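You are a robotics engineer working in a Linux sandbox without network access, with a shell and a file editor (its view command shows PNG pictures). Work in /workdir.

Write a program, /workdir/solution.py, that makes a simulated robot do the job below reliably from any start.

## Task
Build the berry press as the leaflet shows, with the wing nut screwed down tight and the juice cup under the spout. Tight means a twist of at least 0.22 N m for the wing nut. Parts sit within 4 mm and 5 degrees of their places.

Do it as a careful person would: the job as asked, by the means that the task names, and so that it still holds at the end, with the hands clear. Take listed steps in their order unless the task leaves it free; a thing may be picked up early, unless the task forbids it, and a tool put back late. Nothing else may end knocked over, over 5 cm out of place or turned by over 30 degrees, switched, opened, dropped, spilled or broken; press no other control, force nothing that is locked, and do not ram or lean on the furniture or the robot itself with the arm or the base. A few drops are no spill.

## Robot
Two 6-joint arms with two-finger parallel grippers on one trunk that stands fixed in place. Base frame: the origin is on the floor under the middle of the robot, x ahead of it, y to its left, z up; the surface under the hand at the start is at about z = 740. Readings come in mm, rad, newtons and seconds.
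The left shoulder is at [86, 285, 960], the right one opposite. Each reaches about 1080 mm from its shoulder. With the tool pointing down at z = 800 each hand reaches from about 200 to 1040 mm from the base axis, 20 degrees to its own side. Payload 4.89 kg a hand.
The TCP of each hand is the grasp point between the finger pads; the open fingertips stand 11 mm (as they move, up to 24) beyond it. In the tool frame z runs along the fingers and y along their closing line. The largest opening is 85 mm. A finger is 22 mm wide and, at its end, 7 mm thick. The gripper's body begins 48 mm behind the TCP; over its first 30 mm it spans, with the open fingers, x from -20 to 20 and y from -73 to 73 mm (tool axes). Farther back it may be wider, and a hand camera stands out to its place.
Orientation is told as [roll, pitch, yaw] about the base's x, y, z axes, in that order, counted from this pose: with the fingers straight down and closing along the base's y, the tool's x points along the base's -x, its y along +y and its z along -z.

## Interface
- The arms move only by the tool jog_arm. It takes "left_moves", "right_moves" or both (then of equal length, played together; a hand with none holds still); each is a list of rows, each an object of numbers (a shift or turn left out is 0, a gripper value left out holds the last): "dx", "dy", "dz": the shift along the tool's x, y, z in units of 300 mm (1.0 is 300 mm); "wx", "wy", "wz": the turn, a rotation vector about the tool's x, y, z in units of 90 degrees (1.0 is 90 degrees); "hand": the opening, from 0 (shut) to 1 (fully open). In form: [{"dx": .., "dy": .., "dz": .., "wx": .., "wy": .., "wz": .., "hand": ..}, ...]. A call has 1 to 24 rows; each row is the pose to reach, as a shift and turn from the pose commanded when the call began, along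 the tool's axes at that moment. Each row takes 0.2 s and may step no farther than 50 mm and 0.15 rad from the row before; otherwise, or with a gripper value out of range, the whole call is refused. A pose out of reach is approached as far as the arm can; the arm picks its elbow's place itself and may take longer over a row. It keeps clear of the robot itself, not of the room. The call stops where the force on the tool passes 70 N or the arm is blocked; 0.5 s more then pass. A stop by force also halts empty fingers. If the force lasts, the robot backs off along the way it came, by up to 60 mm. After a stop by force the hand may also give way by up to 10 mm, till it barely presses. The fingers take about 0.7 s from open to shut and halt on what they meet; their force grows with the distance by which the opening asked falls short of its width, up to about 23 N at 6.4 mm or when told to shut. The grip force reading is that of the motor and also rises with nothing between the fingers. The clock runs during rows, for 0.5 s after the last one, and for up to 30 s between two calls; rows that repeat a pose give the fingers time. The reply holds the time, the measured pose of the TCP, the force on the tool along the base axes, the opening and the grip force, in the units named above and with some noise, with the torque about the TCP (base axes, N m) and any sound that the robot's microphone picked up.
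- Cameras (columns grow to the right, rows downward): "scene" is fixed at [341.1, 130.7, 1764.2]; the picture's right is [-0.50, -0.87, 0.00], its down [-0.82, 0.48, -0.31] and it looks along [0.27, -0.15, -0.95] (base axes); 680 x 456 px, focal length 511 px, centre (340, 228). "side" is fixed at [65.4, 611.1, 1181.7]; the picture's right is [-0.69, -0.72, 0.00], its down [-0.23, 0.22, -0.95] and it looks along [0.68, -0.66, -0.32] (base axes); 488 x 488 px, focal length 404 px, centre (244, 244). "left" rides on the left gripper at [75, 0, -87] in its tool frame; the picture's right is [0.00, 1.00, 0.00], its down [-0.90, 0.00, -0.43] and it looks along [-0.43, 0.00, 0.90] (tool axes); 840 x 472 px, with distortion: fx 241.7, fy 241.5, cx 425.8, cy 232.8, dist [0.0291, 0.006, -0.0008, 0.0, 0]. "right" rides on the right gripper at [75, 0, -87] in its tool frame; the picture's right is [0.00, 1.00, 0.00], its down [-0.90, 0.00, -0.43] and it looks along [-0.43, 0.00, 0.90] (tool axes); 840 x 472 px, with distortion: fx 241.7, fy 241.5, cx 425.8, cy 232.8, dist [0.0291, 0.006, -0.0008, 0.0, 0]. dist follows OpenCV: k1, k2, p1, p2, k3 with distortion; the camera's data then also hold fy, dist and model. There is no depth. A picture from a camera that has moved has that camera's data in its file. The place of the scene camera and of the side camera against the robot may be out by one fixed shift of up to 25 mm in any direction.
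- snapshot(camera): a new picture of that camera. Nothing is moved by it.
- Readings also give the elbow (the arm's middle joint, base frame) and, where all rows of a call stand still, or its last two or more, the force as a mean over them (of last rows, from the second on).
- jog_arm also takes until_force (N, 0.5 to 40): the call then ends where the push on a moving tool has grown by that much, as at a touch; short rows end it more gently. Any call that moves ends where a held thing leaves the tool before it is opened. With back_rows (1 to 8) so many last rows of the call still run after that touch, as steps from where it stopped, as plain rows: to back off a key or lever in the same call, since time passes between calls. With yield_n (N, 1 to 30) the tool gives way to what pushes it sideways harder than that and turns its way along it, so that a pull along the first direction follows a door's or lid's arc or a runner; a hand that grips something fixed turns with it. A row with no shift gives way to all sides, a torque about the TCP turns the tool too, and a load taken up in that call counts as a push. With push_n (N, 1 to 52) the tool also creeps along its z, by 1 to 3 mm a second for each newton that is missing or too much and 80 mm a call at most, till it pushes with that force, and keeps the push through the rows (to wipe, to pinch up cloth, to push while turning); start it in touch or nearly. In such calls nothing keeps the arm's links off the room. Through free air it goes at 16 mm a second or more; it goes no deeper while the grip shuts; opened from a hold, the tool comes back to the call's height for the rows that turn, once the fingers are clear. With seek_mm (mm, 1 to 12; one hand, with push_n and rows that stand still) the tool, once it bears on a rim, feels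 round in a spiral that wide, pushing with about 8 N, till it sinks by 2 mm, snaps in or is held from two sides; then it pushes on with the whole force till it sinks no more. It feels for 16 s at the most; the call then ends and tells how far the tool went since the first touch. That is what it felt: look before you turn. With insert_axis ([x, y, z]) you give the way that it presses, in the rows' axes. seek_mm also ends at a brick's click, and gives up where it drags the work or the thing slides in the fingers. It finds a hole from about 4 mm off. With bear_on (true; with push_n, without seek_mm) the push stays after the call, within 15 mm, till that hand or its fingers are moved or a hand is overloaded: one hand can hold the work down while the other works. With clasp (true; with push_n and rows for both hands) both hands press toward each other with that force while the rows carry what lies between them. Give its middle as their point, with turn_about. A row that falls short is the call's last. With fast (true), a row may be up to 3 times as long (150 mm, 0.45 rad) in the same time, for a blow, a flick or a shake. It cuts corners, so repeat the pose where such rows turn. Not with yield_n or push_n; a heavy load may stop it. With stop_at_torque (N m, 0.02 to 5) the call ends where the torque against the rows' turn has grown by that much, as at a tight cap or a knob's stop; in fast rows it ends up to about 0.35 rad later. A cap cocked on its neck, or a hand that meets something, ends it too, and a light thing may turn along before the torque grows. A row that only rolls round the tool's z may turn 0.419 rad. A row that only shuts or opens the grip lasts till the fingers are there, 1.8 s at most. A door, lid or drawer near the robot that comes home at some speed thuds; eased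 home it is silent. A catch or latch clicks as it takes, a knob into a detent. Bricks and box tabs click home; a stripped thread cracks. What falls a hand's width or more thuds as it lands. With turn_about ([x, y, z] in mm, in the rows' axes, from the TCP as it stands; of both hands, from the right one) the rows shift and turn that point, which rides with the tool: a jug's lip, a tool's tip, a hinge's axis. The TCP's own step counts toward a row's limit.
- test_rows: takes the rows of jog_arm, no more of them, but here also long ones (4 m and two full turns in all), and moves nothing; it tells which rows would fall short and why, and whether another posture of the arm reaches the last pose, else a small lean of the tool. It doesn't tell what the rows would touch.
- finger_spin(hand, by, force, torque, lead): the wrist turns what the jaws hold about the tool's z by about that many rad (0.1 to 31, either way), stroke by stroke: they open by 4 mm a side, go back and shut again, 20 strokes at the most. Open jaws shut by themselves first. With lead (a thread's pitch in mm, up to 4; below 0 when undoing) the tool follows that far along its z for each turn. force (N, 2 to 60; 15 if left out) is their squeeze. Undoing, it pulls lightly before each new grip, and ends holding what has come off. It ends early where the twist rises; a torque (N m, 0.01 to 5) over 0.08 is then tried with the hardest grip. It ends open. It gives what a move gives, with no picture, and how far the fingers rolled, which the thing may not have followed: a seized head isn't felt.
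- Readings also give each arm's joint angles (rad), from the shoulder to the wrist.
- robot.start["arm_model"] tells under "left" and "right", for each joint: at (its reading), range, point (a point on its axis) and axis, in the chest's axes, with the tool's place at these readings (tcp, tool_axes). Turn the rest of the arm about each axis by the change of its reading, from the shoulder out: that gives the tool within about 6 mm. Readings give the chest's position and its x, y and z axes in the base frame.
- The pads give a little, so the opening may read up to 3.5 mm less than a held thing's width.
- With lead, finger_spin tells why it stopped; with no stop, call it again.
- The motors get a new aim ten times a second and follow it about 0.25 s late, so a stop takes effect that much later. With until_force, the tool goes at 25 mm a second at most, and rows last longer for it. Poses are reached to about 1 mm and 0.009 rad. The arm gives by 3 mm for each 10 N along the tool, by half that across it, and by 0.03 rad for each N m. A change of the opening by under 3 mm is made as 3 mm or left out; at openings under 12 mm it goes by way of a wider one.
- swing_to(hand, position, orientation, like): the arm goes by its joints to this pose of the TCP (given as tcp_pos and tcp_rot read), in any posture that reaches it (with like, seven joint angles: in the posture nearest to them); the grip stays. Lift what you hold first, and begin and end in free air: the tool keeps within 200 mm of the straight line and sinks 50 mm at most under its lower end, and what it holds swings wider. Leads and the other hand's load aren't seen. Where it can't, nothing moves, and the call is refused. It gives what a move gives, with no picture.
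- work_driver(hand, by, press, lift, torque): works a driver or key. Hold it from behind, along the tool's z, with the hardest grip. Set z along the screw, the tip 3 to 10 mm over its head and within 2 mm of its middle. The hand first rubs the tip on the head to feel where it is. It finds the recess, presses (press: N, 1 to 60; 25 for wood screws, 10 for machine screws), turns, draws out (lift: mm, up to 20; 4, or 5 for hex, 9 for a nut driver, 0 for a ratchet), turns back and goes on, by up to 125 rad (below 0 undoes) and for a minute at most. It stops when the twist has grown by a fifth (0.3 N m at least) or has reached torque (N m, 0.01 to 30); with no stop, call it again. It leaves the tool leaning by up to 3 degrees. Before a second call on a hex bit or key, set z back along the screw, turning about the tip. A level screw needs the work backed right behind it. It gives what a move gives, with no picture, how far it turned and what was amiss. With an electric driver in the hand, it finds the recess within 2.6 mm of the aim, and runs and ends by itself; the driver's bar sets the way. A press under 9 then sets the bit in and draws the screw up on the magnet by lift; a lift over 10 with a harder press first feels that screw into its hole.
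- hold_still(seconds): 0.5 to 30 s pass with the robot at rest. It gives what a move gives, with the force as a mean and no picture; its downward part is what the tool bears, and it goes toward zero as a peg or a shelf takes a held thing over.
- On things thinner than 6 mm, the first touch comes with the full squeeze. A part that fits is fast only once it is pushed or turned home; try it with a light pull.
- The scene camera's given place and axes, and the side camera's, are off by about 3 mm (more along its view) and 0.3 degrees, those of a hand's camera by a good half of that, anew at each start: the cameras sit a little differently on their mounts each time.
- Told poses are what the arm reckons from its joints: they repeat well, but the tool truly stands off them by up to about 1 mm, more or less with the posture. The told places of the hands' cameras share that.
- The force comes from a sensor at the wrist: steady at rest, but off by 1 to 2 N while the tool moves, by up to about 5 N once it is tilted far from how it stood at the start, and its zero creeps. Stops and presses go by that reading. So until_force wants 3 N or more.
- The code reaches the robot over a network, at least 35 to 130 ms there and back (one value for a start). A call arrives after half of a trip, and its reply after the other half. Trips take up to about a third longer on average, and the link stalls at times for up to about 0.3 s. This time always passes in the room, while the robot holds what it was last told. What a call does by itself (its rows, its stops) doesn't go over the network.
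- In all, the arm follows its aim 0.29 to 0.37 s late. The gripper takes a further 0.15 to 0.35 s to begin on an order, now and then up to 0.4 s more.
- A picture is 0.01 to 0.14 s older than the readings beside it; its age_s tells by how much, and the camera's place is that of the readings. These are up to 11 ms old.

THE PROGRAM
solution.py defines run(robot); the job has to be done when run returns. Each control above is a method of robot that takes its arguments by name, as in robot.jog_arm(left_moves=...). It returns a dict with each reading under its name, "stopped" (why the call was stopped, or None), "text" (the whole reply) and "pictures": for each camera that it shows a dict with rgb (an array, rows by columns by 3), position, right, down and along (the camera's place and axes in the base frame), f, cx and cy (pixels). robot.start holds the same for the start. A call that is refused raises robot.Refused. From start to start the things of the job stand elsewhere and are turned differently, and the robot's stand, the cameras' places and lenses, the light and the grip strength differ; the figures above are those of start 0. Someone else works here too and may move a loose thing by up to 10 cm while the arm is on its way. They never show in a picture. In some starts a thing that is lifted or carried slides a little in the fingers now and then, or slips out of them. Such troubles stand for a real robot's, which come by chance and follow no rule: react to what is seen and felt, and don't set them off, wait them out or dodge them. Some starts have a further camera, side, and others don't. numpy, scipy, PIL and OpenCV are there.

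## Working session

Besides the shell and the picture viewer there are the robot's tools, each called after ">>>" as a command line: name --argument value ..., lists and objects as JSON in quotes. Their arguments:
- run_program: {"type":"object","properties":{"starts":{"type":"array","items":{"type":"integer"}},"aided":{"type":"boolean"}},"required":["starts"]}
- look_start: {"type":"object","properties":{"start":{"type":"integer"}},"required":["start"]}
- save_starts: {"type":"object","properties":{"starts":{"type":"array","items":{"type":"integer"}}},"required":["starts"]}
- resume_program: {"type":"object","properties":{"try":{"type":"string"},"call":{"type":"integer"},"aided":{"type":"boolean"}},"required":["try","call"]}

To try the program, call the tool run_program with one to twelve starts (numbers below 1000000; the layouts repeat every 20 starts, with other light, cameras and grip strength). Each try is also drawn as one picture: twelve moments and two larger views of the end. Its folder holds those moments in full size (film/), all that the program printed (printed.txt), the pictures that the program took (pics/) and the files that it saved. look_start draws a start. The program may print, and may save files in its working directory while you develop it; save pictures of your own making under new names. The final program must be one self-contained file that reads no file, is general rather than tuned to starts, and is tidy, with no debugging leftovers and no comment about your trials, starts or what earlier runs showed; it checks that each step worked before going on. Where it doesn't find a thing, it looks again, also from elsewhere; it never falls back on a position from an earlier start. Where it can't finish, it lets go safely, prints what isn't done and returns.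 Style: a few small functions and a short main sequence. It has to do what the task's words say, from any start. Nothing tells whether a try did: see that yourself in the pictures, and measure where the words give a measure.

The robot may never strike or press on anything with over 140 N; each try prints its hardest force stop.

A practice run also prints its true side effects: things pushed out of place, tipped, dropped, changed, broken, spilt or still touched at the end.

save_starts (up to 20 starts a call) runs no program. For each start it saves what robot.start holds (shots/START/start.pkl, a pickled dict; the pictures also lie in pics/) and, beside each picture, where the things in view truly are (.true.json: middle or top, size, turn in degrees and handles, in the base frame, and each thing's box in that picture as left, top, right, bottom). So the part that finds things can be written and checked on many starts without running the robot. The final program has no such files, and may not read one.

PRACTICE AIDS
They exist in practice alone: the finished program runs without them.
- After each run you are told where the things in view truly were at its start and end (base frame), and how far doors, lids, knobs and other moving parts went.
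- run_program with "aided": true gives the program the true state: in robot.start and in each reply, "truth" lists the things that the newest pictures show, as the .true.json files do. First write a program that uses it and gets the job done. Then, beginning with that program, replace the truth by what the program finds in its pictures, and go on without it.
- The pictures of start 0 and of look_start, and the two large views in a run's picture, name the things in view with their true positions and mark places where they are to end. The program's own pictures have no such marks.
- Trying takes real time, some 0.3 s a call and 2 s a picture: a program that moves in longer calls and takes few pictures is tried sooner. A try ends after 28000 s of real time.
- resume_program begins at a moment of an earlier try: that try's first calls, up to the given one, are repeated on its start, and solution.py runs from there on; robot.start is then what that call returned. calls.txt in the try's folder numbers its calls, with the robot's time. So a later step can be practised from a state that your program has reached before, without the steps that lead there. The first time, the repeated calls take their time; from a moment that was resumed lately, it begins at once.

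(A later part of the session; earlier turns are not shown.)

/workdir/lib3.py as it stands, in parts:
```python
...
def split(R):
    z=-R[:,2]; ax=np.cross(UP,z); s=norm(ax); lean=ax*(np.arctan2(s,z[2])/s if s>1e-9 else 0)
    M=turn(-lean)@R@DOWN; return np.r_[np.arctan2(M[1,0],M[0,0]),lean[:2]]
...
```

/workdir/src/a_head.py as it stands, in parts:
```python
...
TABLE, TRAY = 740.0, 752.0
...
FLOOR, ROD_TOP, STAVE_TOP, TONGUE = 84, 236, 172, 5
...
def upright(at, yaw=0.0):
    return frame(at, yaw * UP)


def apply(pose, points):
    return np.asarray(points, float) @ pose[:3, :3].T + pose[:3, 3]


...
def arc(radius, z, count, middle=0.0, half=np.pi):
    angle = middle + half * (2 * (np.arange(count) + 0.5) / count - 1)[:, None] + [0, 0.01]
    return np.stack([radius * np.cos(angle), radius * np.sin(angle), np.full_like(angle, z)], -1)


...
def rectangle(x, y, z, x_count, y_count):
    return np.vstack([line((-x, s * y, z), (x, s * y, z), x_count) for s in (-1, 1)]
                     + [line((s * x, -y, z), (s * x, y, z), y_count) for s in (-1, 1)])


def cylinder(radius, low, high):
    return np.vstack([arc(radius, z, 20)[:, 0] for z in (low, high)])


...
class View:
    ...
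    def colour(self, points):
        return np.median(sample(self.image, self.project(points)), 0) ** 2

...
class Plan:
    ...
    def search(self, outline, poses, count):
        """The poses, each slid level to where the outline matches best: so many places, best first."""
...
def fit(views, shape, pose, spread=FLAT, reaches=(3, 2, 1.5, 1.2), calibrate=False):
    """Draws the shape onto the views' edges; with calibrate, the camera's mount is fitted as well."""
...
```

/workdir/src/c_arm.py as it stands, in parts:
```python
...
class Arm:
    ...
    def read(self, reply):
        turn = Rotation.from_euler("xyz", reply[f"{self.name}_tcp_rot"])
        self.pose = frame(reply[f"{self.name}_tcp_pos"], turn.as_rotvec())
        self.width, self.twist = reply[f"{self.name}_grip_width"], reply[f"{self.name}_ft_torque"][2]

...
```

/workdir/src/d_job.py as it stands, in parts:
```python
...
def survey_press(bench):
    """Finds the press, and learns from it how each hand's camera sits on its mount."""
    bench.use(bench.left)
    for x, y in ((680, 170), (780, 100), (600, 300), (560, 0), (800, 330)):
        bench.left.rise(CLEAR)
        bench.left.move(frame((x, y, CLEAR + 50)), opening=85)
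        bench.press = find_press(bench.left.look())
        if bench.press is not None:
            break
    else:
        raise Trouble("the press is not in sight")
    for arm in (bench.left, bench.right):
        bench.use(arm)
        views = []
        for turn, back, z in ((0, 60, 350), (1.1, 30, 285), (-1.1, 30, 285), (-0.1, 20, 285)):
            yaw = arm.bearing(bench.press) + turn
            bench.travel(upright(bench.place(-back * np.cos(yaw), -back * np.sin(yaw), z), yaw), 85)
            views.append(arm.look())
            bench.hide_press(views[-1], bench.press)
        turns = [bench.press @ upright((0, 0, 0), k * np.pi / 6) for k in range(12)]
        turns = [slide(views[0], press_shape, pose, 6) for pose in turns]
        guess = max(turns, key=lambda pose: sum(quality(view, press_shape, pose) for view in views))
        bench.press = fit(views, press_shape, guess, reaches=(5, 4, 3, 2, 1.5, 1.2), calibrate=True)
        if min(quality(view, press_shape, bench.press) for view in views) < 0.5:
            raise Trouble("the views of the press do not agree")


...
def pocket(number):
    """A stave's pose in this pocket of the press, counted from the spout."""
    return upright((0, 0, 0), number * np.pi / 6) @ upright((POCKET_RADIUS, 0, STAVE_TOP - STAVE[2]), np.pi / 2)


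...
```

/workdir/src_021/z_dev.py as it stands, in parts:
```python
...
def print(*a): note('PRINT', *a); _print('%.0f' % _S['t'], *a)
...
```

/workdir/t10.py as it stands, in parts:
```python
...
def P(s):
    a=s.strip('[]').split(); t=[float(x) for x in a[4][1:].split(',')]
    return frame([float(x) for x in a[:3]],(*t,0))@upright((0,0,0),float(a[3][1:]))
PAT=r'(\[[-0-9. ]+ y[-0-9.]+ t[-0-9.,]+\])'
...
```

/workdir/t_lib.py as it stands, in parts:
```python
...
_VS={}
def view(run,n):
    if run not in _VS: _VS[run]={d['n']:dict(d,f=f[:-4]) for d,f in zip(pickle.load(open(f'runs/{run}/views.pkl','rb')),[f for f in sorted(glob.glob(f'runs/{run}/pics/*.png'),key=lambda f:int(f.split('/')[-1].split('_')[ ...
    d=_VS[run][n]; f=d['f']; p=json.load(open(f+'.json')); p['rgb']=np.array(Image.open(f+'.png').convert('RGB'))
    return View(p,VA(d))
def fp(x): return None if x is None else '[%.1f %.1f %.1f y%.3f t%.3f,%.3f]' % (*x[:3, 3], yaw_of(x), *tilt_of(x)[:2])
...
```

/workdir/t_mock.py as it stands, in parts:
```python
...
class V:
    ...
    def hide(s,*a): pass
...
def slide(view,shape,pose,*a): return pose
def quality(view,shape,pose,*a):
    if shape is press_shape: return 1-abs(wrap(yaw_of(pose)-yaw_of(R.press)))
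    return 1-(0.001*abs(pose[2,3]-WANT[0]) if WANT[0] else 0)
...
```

View /workdir/runs/023_start106/film.png

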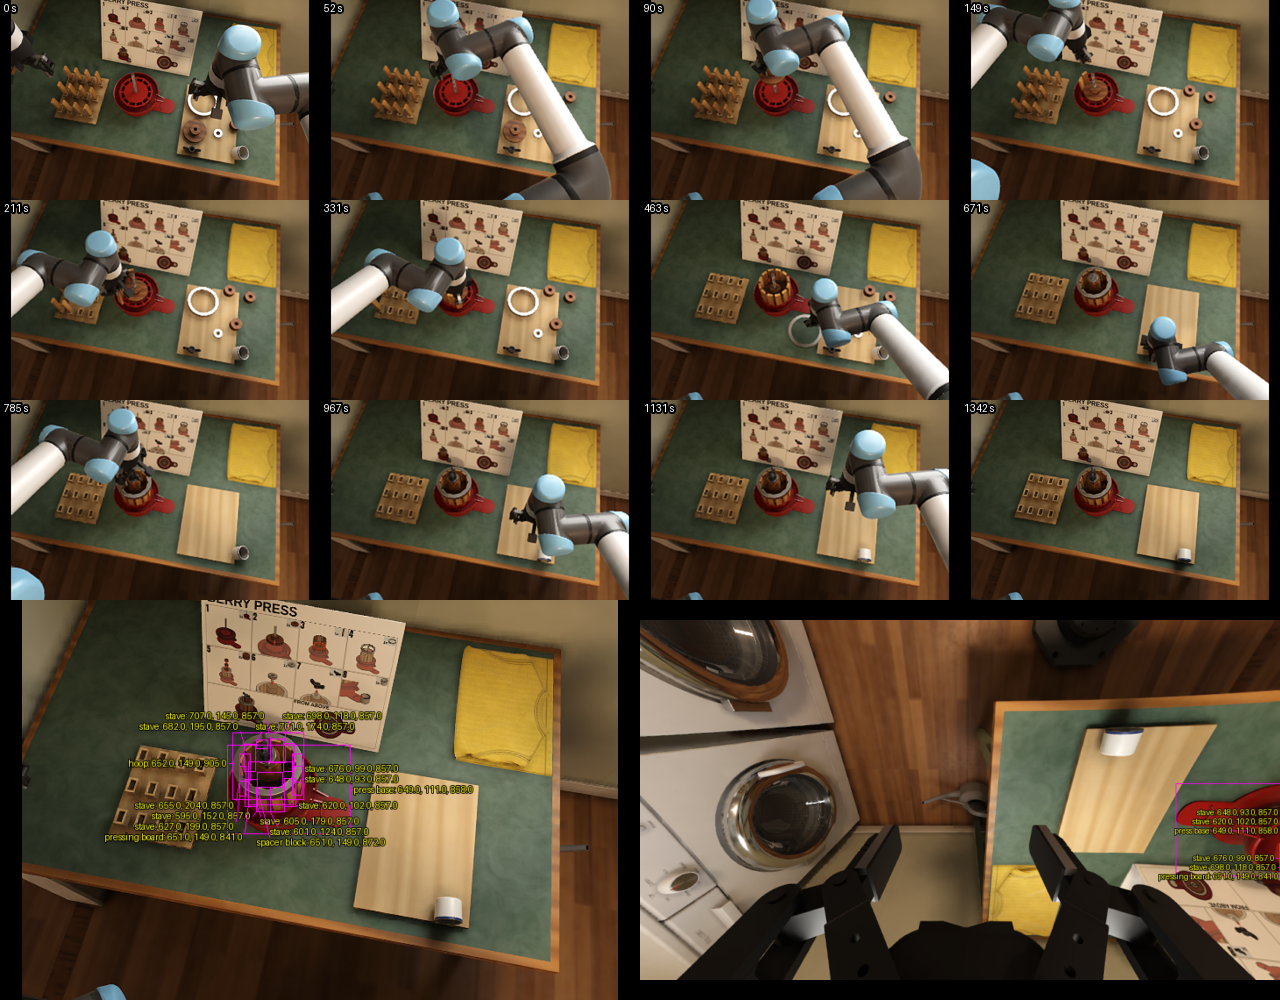

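```bash
cd /workdir; python3 - <<'E'
def sub(f,a,b):
    s=open(f).read(); assert s.count(a)==1,(f,a,s.count(a)); open(f,'w').write(s.replace(a,b))
sub('src/d_job.py','''        turns = [bench.press @ upright((0, 0, 0), k * np.pi / 6) for k in range(12)]
        turns = [slide(views[0], press_shape, pose, 6) for pose in turns]
        guess = max(turns, key=lambda pose: sum(quality(view, press_shape, pose) for view in views))
        bench.press = fit(views, press_shape, guess, reaches=(5, 4, 3, 2, 1.5, 1.2), calibrate=True)
''','''        pose = slide(views[0], press_shape, bench.press, 6)
        for _ in range(2):
            pose = fit(views, press_shape, pose, reaches=(5, 4, 3, 2, 1.5, 1.2), calibrate=True)
            turns = [pose @ upright((0, 0, 0), k * np.pi / 6) for k in range(12)]
            pose = max(turns, key=lambda turn: sum(quality(view, press_shape, turn) for view in views))
        bench.press = pose
''')
E
cat > t13.py <<'E'
exec(open('t10.py').read().split("if __name__")[0])
for run in [r.split('/')[-1] for r in sorted(glob.glob('runs/023_*'))+sorted(glob.glob('runs/021_*'))[:4]]:
    L=open(f'runs/{run}/notes.txt').read().split('\n'); press=P(re.search(PAT,L[1]).group(1)); view(run,3); ns=sorted(_VS[run])[1:9]; o=[]
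    old=[P(x) for x in re.findall(PAT,[l for l in L if 'mounts' in l][0])]
    for k in (0,1):
        vs=[view(run,n) for n in ns[4*k:4*k+4]]; arm=vs[0].arm; arm.mount=np.eye(4)
        for v in vs:
            v.arm=arm; v.hide(apply(press,cylinder(95,74,76)),TABLE+50); v.hide(apply(press,cylinder(6,FLOOR,ROD_TOP)))
        pose=slide(vs[0],press_shape,press,6)
        for _ in range(2):
            pose=fit(vs,press_shape,pose,reaches=(5,4,3,2,1.5,1.2),calibrate=True)
            turns=[pose@upright((0,0,0),j*np.pi/6) for j in range(12)]; q=np.array([np.mean([quality(v,press_shape,t) for v in vs]) for t in turns]); pose=turns[q.argmax()]
            if _==0: m=(q.argmax(),np.sort(q)[-1]-np.sort(q)[-2])
        press=pose; o.append('%s k%d m%.2f q%.2f dm %s'%(fp(pose)[:25],*m,q.max(),(arm.mount-old[k])[:3,3].round(1)))
    print(run[4:],*o)
E
python3 t13.py; cat x_drop.py; grep -h "stray" runs/020_*/notes.txt | cut -c1-170 | sed "s/'name': 'stave', //; s/'size': \[10.0, 22.0, 110.0\], //" | head -70
```

```text
start100 [728.9 124.5 740.0 y-1.56 k0 m0.08 q0.91 dm [0.  0.3 0. ] [728.7 125.6 740.0 y-1.56 k0 m0.07 q0.89 dm [-0.3 -0.1 -0. ]
start101 [852.2 263.6 740.0 y-1.74 k0 m0.09 q0.93 dm [-0.3  0.1  0. ] [848.9 262.6 740.0 y-1.74 k0 m0.03 q0.84 dm [ 0.1 -0.3 -0.6]
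start102 [768.3 114.1 740.0 y-1.40 k0 m0.09 q0.94 dm [-0.3  0.3 -0. ] [768.8 111.8 740.0 y-1.39 k0 m0.09 q0.91 dm [-0.3 -0.  -0. ]
start103 [618.4 126.3 740.0 y-1.57 k0 m0.09 q0.94 dm [-0.2  0.   0. ] [619.8 125.0 740.0 y-1.57 k0 m0.06 q0.88 dm [-0.2  0.2 -0. ]
start104 [764.7 94.2 740.0 y-1.549 k0 m0.08 q0.95 dm [-0.3  0.1  0. ] [765.4 93.1 740.0 y-1.552 k0 m0.07 q0.92 dm [-0.4  0.1 -0.1]
start105 [596.7 91.6 740.0 y-1.556 k0 m0.10 q0.95 dm [-0.3 -0.1  0.1] [595.2 91.2 740.0 y-1.556 k0 m0.09 q0.94 dm [ 0.   0.2 -0. ]
start106 [651.1 149.1 740.0 y-1.63 k0 m0.08 q0.93 dm [-0.2 -0.  -0.1] [650.3 147.8 740.0 y-1.63 k0 m0.09 q0.92 dm [-0.1 -0.  -0.1]
start107 [772.1 108.9 740.0 y-1.64 k0 m0.08 q0.93 dm [ 0.3  0.  -0. ] [773.7 108.5 740.0 y-1.63 k0 m0.09 q0.93 dm [-0.3 -0.2 -0. ]
start108 [709.2 115.9 740.0 y-1.35 k0 m0.09 q0.96 dm [-0.1  0.4  0. ] [708.5 115.9 740.0 y-1.34 k0 m0.11 q0.95 dm [0.  0.2 0. ]
start109 [788.6 158.6 740.0 y-1.69 k0 m0.09 q0.94 dm [-0.2  0.1  0. ] [787.5 159.0 740.0 y-1.70 k0 m0.07 q0.92 dm [ 0.  -0.2 -0.1]
start110 [599.0 148.7 740.0 y-1.41 k0 m0.10 q0.96 dm [ 0.1  0.2 -0. ] [600.2 149.2 740.0 y-1.40 k0 m0.09 q0.95 dm [-0.1 -0.1 -0. ]
start111 [671.4 220.3 740.0 y-1.50 k0 m0.09 q0.93 dm [0.1 0.1 0. ] [671.3 218.3 740.0 y-1.50 k0 m0.08 q0.90 dm [-0.1 -0.2 -0.1]
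start1 [850.9 262.4 740.0 y-1.73 k0 m0.09 q0.94 dm [-0.3  0.2  0.1] [851.7 261.1 740.0 y-1.75 k0 m0.04 q0.88 dm [ 0.1  0.1 -0.2]
start10 [600.1 150.9 740.0 y-1.40 k0 m0.08 q0.89 dm [-0.3  0.2 -0.1] [598.6 150.6 740.0 y-1.41 k0 m0.06 q0.85 dm [-0.2 -0.1  0. ]
start17 [792.9 174.6 740.0 y-1.55 k0 m0.08 q0.93 dm [ 0.1 -0.3  0. ] [791.8 172.3 740.0 y-1.55 k0 m0.07 q0.86 dm [ 0.   0.1 -0.1]
start18 [669.7 230.7 740.0 y-1.52 k0 m0.10 q0.95 dm [-0.   0.1  0. ] [669.2 231.9 740.0 y-1.52 k0 m0.09 q0.94 dm [-0.1 -0.2  0. ]

_D = {'k': None}
def _dropper(robot):
    jog = robot.jog_arm
    def call(**kw):
        key = 'left_moves' if 'left_moves' in kw else 'right_moves'
        if _D['k'] is not None:
            rows = kw[key]
            if _D['k'] < len(rows) - 1:
                k = _D['k']; _D['k'] = None
                kw[key] = rows[:k] + [dict(r, hand=_D['open']) for r in rows[k:k + 4]]
                r = jog(**kw); r['stopped'] = 'the held thing left the tool'
                return r
            _D['k'] -= len(rows)
        return jog(**kw)
    robot.jog_arm = call
 159  266.2    stray [84. 57.] r 101 {'centre': [811.0, 182.0, 748.0], 'yaw': -117.0, 'tilt': 90, 'foot_top_z': [740.0, 756.
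 176  294.0    stray [-163.   26.] r 165 {'centre': [564.0, 151.0, 759.0], 'yaw': 137.0, 'tilt': 75, 'foot_top_z': [740.0, 7
 176  294.0    stray [-116.   27.] r 119 {'centre': [611.0, 152.0, 751.0], 'yaw': -43.0, 'tilt': 90, 'foot_top_z': [740.0, 7
 176  294.0    stray [84. 57.] r 101 {'centre': [811.0, 182.0, 748.0], 'yaw': -117.0, 'tilt': 90, 'foot_top_z': [740.0, 756.
 176  294.0    stray [-164.   26.] r 166 {'centre': [563.0, 151.0, 759.0], 'yaw': 137.0, 'tilt': 75, 'foot_top_z': [740.0, 7
 176  294.0    stray [-168.   25.] r 170 {'centre': [559.0, 150.0, 759.0], 'yaw': 136.0, 'tilt': 75, 'foot_top_z': [740.0, 7
 176  294.0    stray [-172.   24.] r 174 {'centre': [555.0, 149.0, 758.0], 'yaw': 137.0, 'tilt': 75, 'foot_top_z': [740.0, 7
 176  294.0    stray [-172.   25.] r 174 {'centre': [555.0, 150.0, 758.0], 'yaw': 137.0, 'tilt': 76, 'foot_top_z': [740.0, 7
  77  137.3    stray [-88.  47.] r 100 {'centre': [763.0, 310.0, 749.0], 'yaw': -19.0, 'tilt': 86, 'foot_top_z': [740.0, 757
  94  160.7    stray [-88.  47.] r 100 {'centre': [763.0, 310.0, 749.0], 'yaw': -19.0, 'tilt': 86, 'foot_top_z': [740.0, 757
 111  185.1    stray [-88.  47.] r 100 {'centre': [763.0, 310.0, 749.0], 'yaw': -19.0, 'tilt': 86, 'foot_top_z': [740.0, 757
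  94  149.8    stray [ 38. 154.] r 159 {'centre': [866.0, 337.0, 781.0], 'yaw': 178.0, 'tilt': 90, 'foot_top_z': [776.0, 786
  94  149.8    stray [ 59. 188.] r 198 {'centre': [887.0, 371.0, 807.0], 'yaw': -90.0, 'tilt': 4, 'foot_top_z': [752.0, 862.
 111  173.5    stray [ 38. 154.] r 159 {'centre': [866.0, 337.0, 781.0], 'yaw': -161.0, 'tilt': 90, 'foot_top_z': [776.0, 78
 111  173.5    stray [ 59. 188.] r 198 {'centre': [887.0, 371.0, 807.0], 'yaw': -90.0, 'tilt': 4, 'foot_top_z': [752.0, 862.
  75  127.7    stray [-8. 59.] r 59 {'centre': [759.0, 172.0, 854.0], 'yaw': -80.0, 'tilt': 32, 'foot_top_z': [802.0, 905.0]
  76  127.8    stray [-70.  51.] r 87 {'centre': [550.0, 176.0, 826.0], 'yaw': -37.0, 'tilt': 86, 'foot_top_z': [816.0, 836.
 142  228.8    stray [ -3. 136.] r 136 {'centre': [763.0, 230.0, 801.0], 'yaw': -89.0, 'tilt': 61, 'foot_top_z': [770.0, 833
 159  252.1    stray [ -3. 136.] r 136 {'centre': [763.0, 230.0, 801.0], 'yaw': -90.0, 'tilt': 61, 'foot_top_z': [770.0, 833
 159  252.1    stray [ 37. 140.] r 145 {'centre': [803.0, 234.0, 761.0], 'yaw': 178.0, 'tilt': 79, 'foot_top_z': [740.0, 782
 176  275.7    stray [ -3. 136.] r 136 {'centre': [763.0, 230.0, 801.0], 'yaw': -90.0, 'tilt': 61, 'foot_top_z': [770.0, 833
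 176  275.7    stray [ 37. 140.] r 145 {'centre': [803.0, 234.0, 761.0], 'yaw': 178.0, 'tilt': 79, 'foot_top_z': [740.0, 782
 127  209.6    stray [-105.  135.] r 171 {'centre': [492.0, 226.0, 751.0], 'yaw': -88.0, 'tilt': 90, 'foot_top_z': [740.0, 7
 144  236.5    stray [-105.  135.] r 171 {'centre': [492.0, 226.0, 751.0], 'yaw': -88.0, 'tilt': 90, 'foot_top_z': [740.0, 7
  93  158.3    stray [-158.  116.] r 196 {'centre': [494.0, 265.0, 745.0], 'yaw': -77.0, 'tilt': 90, 'foot_top_z': [740.0, 7
 110  183.1    stray [-158.  116.] r 196 {'centre': [494.0, 265.0, 745.0], 'yaw': -77.0, 'tilt': 90, 'foot_top_z': [740.0, 7
 127  207.2    stray [-110.  146.] r 183 {'centre': [542.0, 295.0, 775.0], 'yaw': -90.0, 'tilt': 68, 'foot_top_z': [749.0, 8
 127  207.2    stray [-159.  102.] r 189 {'centre': [493.0, 251.0, 745.0], 'yaw': -57.0, 'tilt': 90, 'foot_top_z': [740.0, 7
 138  227.1    stray [ 15. 124.] r 125 {'centre': [788.0, 234.0, 775.0], 'yaw': -168.0, 'tilt': 117, 'foot_top_z': [739.0, 8
 155  255.0    stray [ 15. 124.] r 125 {'centre': [788.0, 234.0, 775.0], 'yaw': -168.0, 'tilt': 117, 'foot_top_z': [739.0, 8
 155  255.0    stray [132.  41.] r 138 {'centre': [905.0, 151.0, 745.0], 'yaw': 44.0, 'tilt': 90, 'foot_top_z': [740.0, 750.
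 172  279.9    stray [-116.  122.] r 168 {'centre': [657.0, 232.0, 751.0], 'yaw': 26.0, 'tilt': 90, 'foot_top_z': [740.0, 76
 172  279.9    stray [ 15. 124.] r 125 {'centre': [788.0, 234.0, 775.0], 'yaw': -168.0, 'tilt': 117, 'foot_top_z': [739.0, 8
 172  279.9    stray [132.  41.] r 138 {'centre': [905.0, 151.0, 745.0], 'yaw': 44.0, 'tilt': 90, 'foot_top_z': [740.0, 750.
 262  486.2    stray [-47. 111.] r 120 {'centre': [663.0, 227.0, 753.0], 'yaw': -88.0, 'tilt': 82, 'foot_top_z': [740.0, 767
 279  509.2    stray [-51. 109.] r 120 {'centre': [659.0, 225.0, 753.0], 'yaw': -88.0, 'tilt': 82, 'foot_top_z': [740.0, 767
 279  509.2    stray [-109.   58.] r 124 {'centre': [601.0, 174.0, 748.0], 'yaw': -32.0, 'tilt': 93, 'foot_top_z': [740.0, 7
 296  537.1    stray [-51. 109.] r 120 {'centre': [659.0, 225.0, 753.0], 'yaw': -88.0, 'tilt': 82, 'foot_top_z': [740.0, 767
 296  537.1    stray [-109.   58.] r 124 {'centre': [601.0, 174.0, 748.0], 'yaw': -32.0, 'tilt': 93, 'foot_top_z': [740.0, 7
 106  170.3    stray [ 98. 211.] r 233 {'centre': [887.0, 371.0, 807.0], 'yaw': -90.0, 'tilt': 4, 'foot_top_z': [752.0, 862.
 106  170.3    stray [100. 184.] r 210 {'centre': [889.0, 344.0, 824.0], 'yaw': -84.0, 'tilt': 30, 'foot_top_z': [772.0, 876
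 123  195.4    stray [ 98. 211.] r 233 {'centre': [887.0, 371.0, 807.0], 'yaw': -90.0, 'tilt': 4, 'foot_top_z': [752.0, 862.
 123  195.4    stray [100. 184.] r 210 {'centre': [889.0, 344.0, 824.0], 'yaw': -84.0, 'tilt': 30, 'foot_top_z': [772.0, 876
 140  218.3    stray [  9. 145.] r 145 {'centre': [798.0, 305.0, 795.0], 'yaw': -90.0, 'tilt': 66, 'foot_top_z': [767.0, 823
 140  218.3    stray [ 98. 211.] r 233 {'centre': [887.0, 371.0, 807.0], 'yaw': -90.0, 'tilt': 4, 'foot_top_z': [752.0, 862.
 140  218.3    stray [100. 184.] r 210 {'centre': [889.0, 344.0, 824.0], 'yaw': -84.0, 'tilt': 30, 'foot_top_z': [772.0, 876
```

```bash
cd /workdir; python3 - <<'E'
def sub(f,a,b):
    s=open(f).read(); assert s.count(a)==1,(f,a,s.count(a)); open(f,'w').write(s.replace(a,b))
sub('src/d_job.py','for k in range(12)]\n            pose = max(turns','for k in range(12 if arm is bench.left else 1)]\n            pose = max(turns')
E
grep -c DROP runs/020_*/notes.txt | tr '\n' ' '; grep -h DROP runs/020_start{0,4,7}/notes.txt | cut -c1-220; python3 - <<'E'
exec(open('/workdir/t_lib.py').read())
import re
ims=[]
for s,k in ((0,2),(4,1),(7,2)):
    L=[l for l in open(f'runs/020_start{s}/notes.txt') if 'DROP' in l]; l=L[min(k,len(L)-1)]
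    ns=eval(re.search(r'(\[\d+, \d+, \d+, \d+\])',l).group(1))
    vs=[view(f'020_start{s}',n) for n in ns]; print([fp(v.tool) for v in vs])
    ims.append(np.hstack([v.lens['rgb'][20:380,200:640,::-1] for v in vs]))
cv2.imwrite('v/a.png',np.vstack(ims))
E
```

```text
runs/020_start0/notes.txt:3 runs/020_start1/notes.txt:3 runs/020_start12/notes.txt:3 runs/020_start15/notes.txt:3 runs/020_start2/notes.txt:1 runs/020_start3/notes.txt:1 runs/020_start4/notes.txt:3 runs/020_start5/notes.txt:3 runs/020_start6/notes.txt:3 runs/020_start7/notes.txt:3 runs/020_start8/notes.txt:3 runs/020_start9/notes.txt:3  142  242.2 DROP [-91.8 52.1 842.1 y1.054 t-0.002,-0.002] [136, 138, 140, 142] [727.3 125.2 740.0 y-1.565 t0.000,0.000] [710.7 339.6 752.0 y-0.000 t0.000,0.000] 7 4
 159  266.2 DROP [50.7 92.9 843.0 y-0.250 t-0.006,-0.002] [153, 155, 157, 159] [727.3 125.2 740.0 y-1.565 t0.000,0.000] [710.7 339.6 752.0 y-0.000 t0.000,0.000] 6 4
 176  294.0 DROP [-103.1 19.3 841.5 y-1.318 t0.004,-0.004] [170, 172, 174, 176] [727.3 125.2 740.0 y-1.565 t0.000,0.000] [710.7 339.6 752.0 y-0.000 t0.000,0.000] 5 4
 142  228.8 DROP [-1.6 140.2 832.7 y-0.009 t-0.000,-0.004] [136, 138, 140, 142] [766.1 93.9 740.0 y-1.555 t0.000,0.000] [762.4 339.9 752.0 y0.000 t0.000,0.000] 7 4
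 159  252.1 DROP [36.1 69.0 842.5 y-0.201 t-0.001,-0.004] [153, 155, 157, 159] [766.1 93.9 740.0 y-1.555 t0.000,0.000] [762.4 339.9 752.0 y0.000 t0.000,0.000] 6 4
 176  275.7 DROP [-26.0 72.4 842.8 y-0.085 t-0.004,0.002] [170, 172, 174, 176] [766.1 93.9 740.0 y-1.555 t0.000,0.000] [762.4 339.9 752.0 y0.000 t0.000,0.000] 5 4
 138  227.1 DROP [1.1 139.6 800.9 y0.014 t-0.007,-0.003] [132, 134, 136, 138] [772.9 110.2 740.0 y-1.635 t0.000,0.000] [772.2 338.8 752.0 y-0.000 t0.000,0.000] 7 4
 155  255.0 DROP [77.9 3.5 840.7 y1.386 t0.007,-0.003] [149, 151, 153, 155] [772.9 110.2 740.0 y-1.635 t0.000,0.000] [772.2 338.8 752.0 y-0.000 t0.000,0.000] 6 4
 172  279.9 DROP [-25.1 73.2 841.4 y0.035 t0.004,0.004] [166, 168, 170, 172] [772.9 110.2 740.0 y-1.635 t0.000,0.000] [772.2 338.8 752.0 y-0.000 t0.000,0.000] 5 4
['[664.3 144.5 1030.2 y-0.005 t0.001,0.005]', '[734.6 215.1 1029.7 y0.000 t-0.005,0.000]', '[734.1 74.1 1030.1 y0.002 t0.002,0.002]', '[594.3 144.9 1029.3 y0.002 t0.000,0.000]']
['[842.2 163.0 1029.8 y-0.004 t0.000,0.001]', '[911.9 233.1 1029.8 y0.003 t-0.011,-0.044]', '[912.1 92.7 1029.8 y0.009 t-0.074,-0.186]', '[772.3 163.6 1030.4 y-0.005 t0.002,-0.002]']
['[787.9 184.0 1030.4 y0.002 t-0.002,-0.005]', '[857.6 252.8 1029.3 y-0.000 t0.002,0.003]', '[857.5 113.2 1030.3 y-0.000 t0.002,0.002]', '[717.8 184.4 1030.2 y-0.007 t-0.002,-0.004]']
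```

View /workdir/v/a.png

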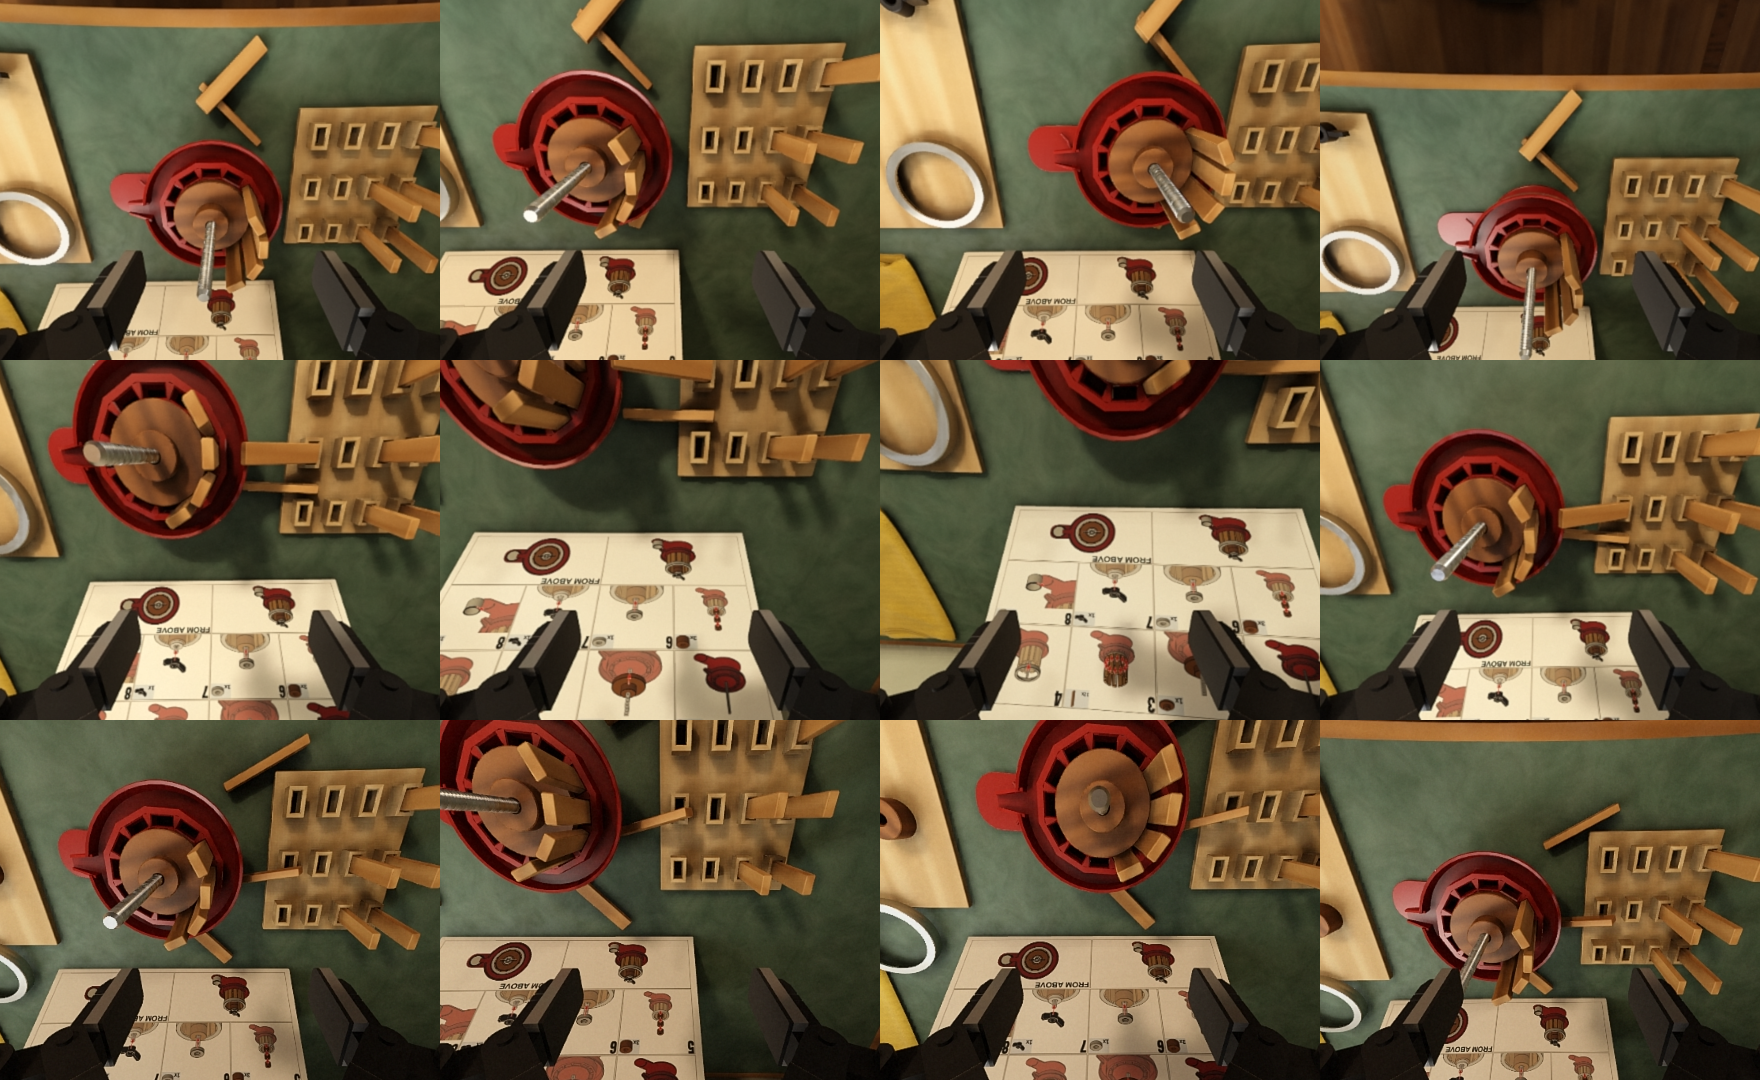

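```bash
cd /workdir; cat > t14.py <<'E'
exec(open('t10.py').read().split("if __name__")[0])
ims=[]
for s in (0,1,12,15,2,3,4,5,6,7,8,9):
    L=[l for l in open(f'runs/020_start{s}/notes.txt') if 'DROP' in l]; l=L[-1]
    ns=eval(re.search(r'(\[\d+, \d+, \d+, \d+\])',l).group(1)); ps=[P(x) for x in re.findall(PAT,l)]; press,rack=ps[1:]
    v=view(f'020_start{s}',ns[0]); im=cv2.GaussianBlur(v.image,(0,0),1.0)
    c=v.colour(apply(rack,rectangle(103,85,0,10,10)[:,0])); t=v.colour(apply(press@pocket(6),rectangle(7,2,110,4,2)[:,0])); b=v.colour(apply(press,arc(35,98,20)[:,0]))
    f=lambda c:'%.2f %.2f (%.2f)'%(c[0]/c[1],c[1]/c[2],c[0])
    print(s,'rack',f(c),'stave',f(t),'board',f(b))
    r=(im[...,0]/im[...,1])**2/(c[0]/c[1]); g=cv2.applyColorMap(np.clip((r-.9)/.5*255,0,255).astype(np.uint8),cv2.COLORMAP_JET)
    if s in (15,6,8,9): ims.append(np.vstack([v.lens['rgb'][20:340,220:660,::-1],g[20:340,220:660]]))
cv2.imwrite('v/a.png',np.hstack(ims))
E
python3 t14.py
```

```text
0 rack 1.41 1.90 (0.61) stave 1.35 1.79 (0.86) board 1.58 1.68 (0.58)
1 rack 1.41 1.83 (0.59) stave 6.24 2.38 (0.19) board 1.77 1.91 (0.47)
12 rack 1.42 1.76 (0.53) stave 1.72 2.01 (0.51) board 1.99 2.25 (0.46)
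15 rack 1.38 2.08 (0.50) stave 9.47 0.96 (0.11) board 1.46 1.48 (0.51)
2 rack 1.36 1.74 (0.85) stave 1.65 2.45 (0.65) board 1.70 1.76 (0.66)
3 rack 1.58 1.90 (0.57) stave 4.23 2.34 (0.20) board 1.83 1.90 (0.48)
4 rack 1.37 1.82 (0.69) stave 1.42 2.00 (0.85) board 1.64 1.84 (0.47)
5 rack 1.47 1.83 (0.72) stave 1.36 1.82 (0.99) board 1.66 1.51 (0.65)
6 rack 1.46 1.94 (0.49) stave 1.38 1.76 (0.86) board 1.49 1.54 (0.58)
7 rack 1.38 1.98 (0.55) stave 1.37 1.78 (0.76) board 1.51 1.49 (0.48)
8 rack 1.58 2.36 (0.39) stave 3.99 3.23 (0.28) board 1.87 1.80 (0.42)
9 rack 1.55 1.99 (0.61) stave 1.43 1.85 (0.91) board 1.66 1.93 (0.61)
```

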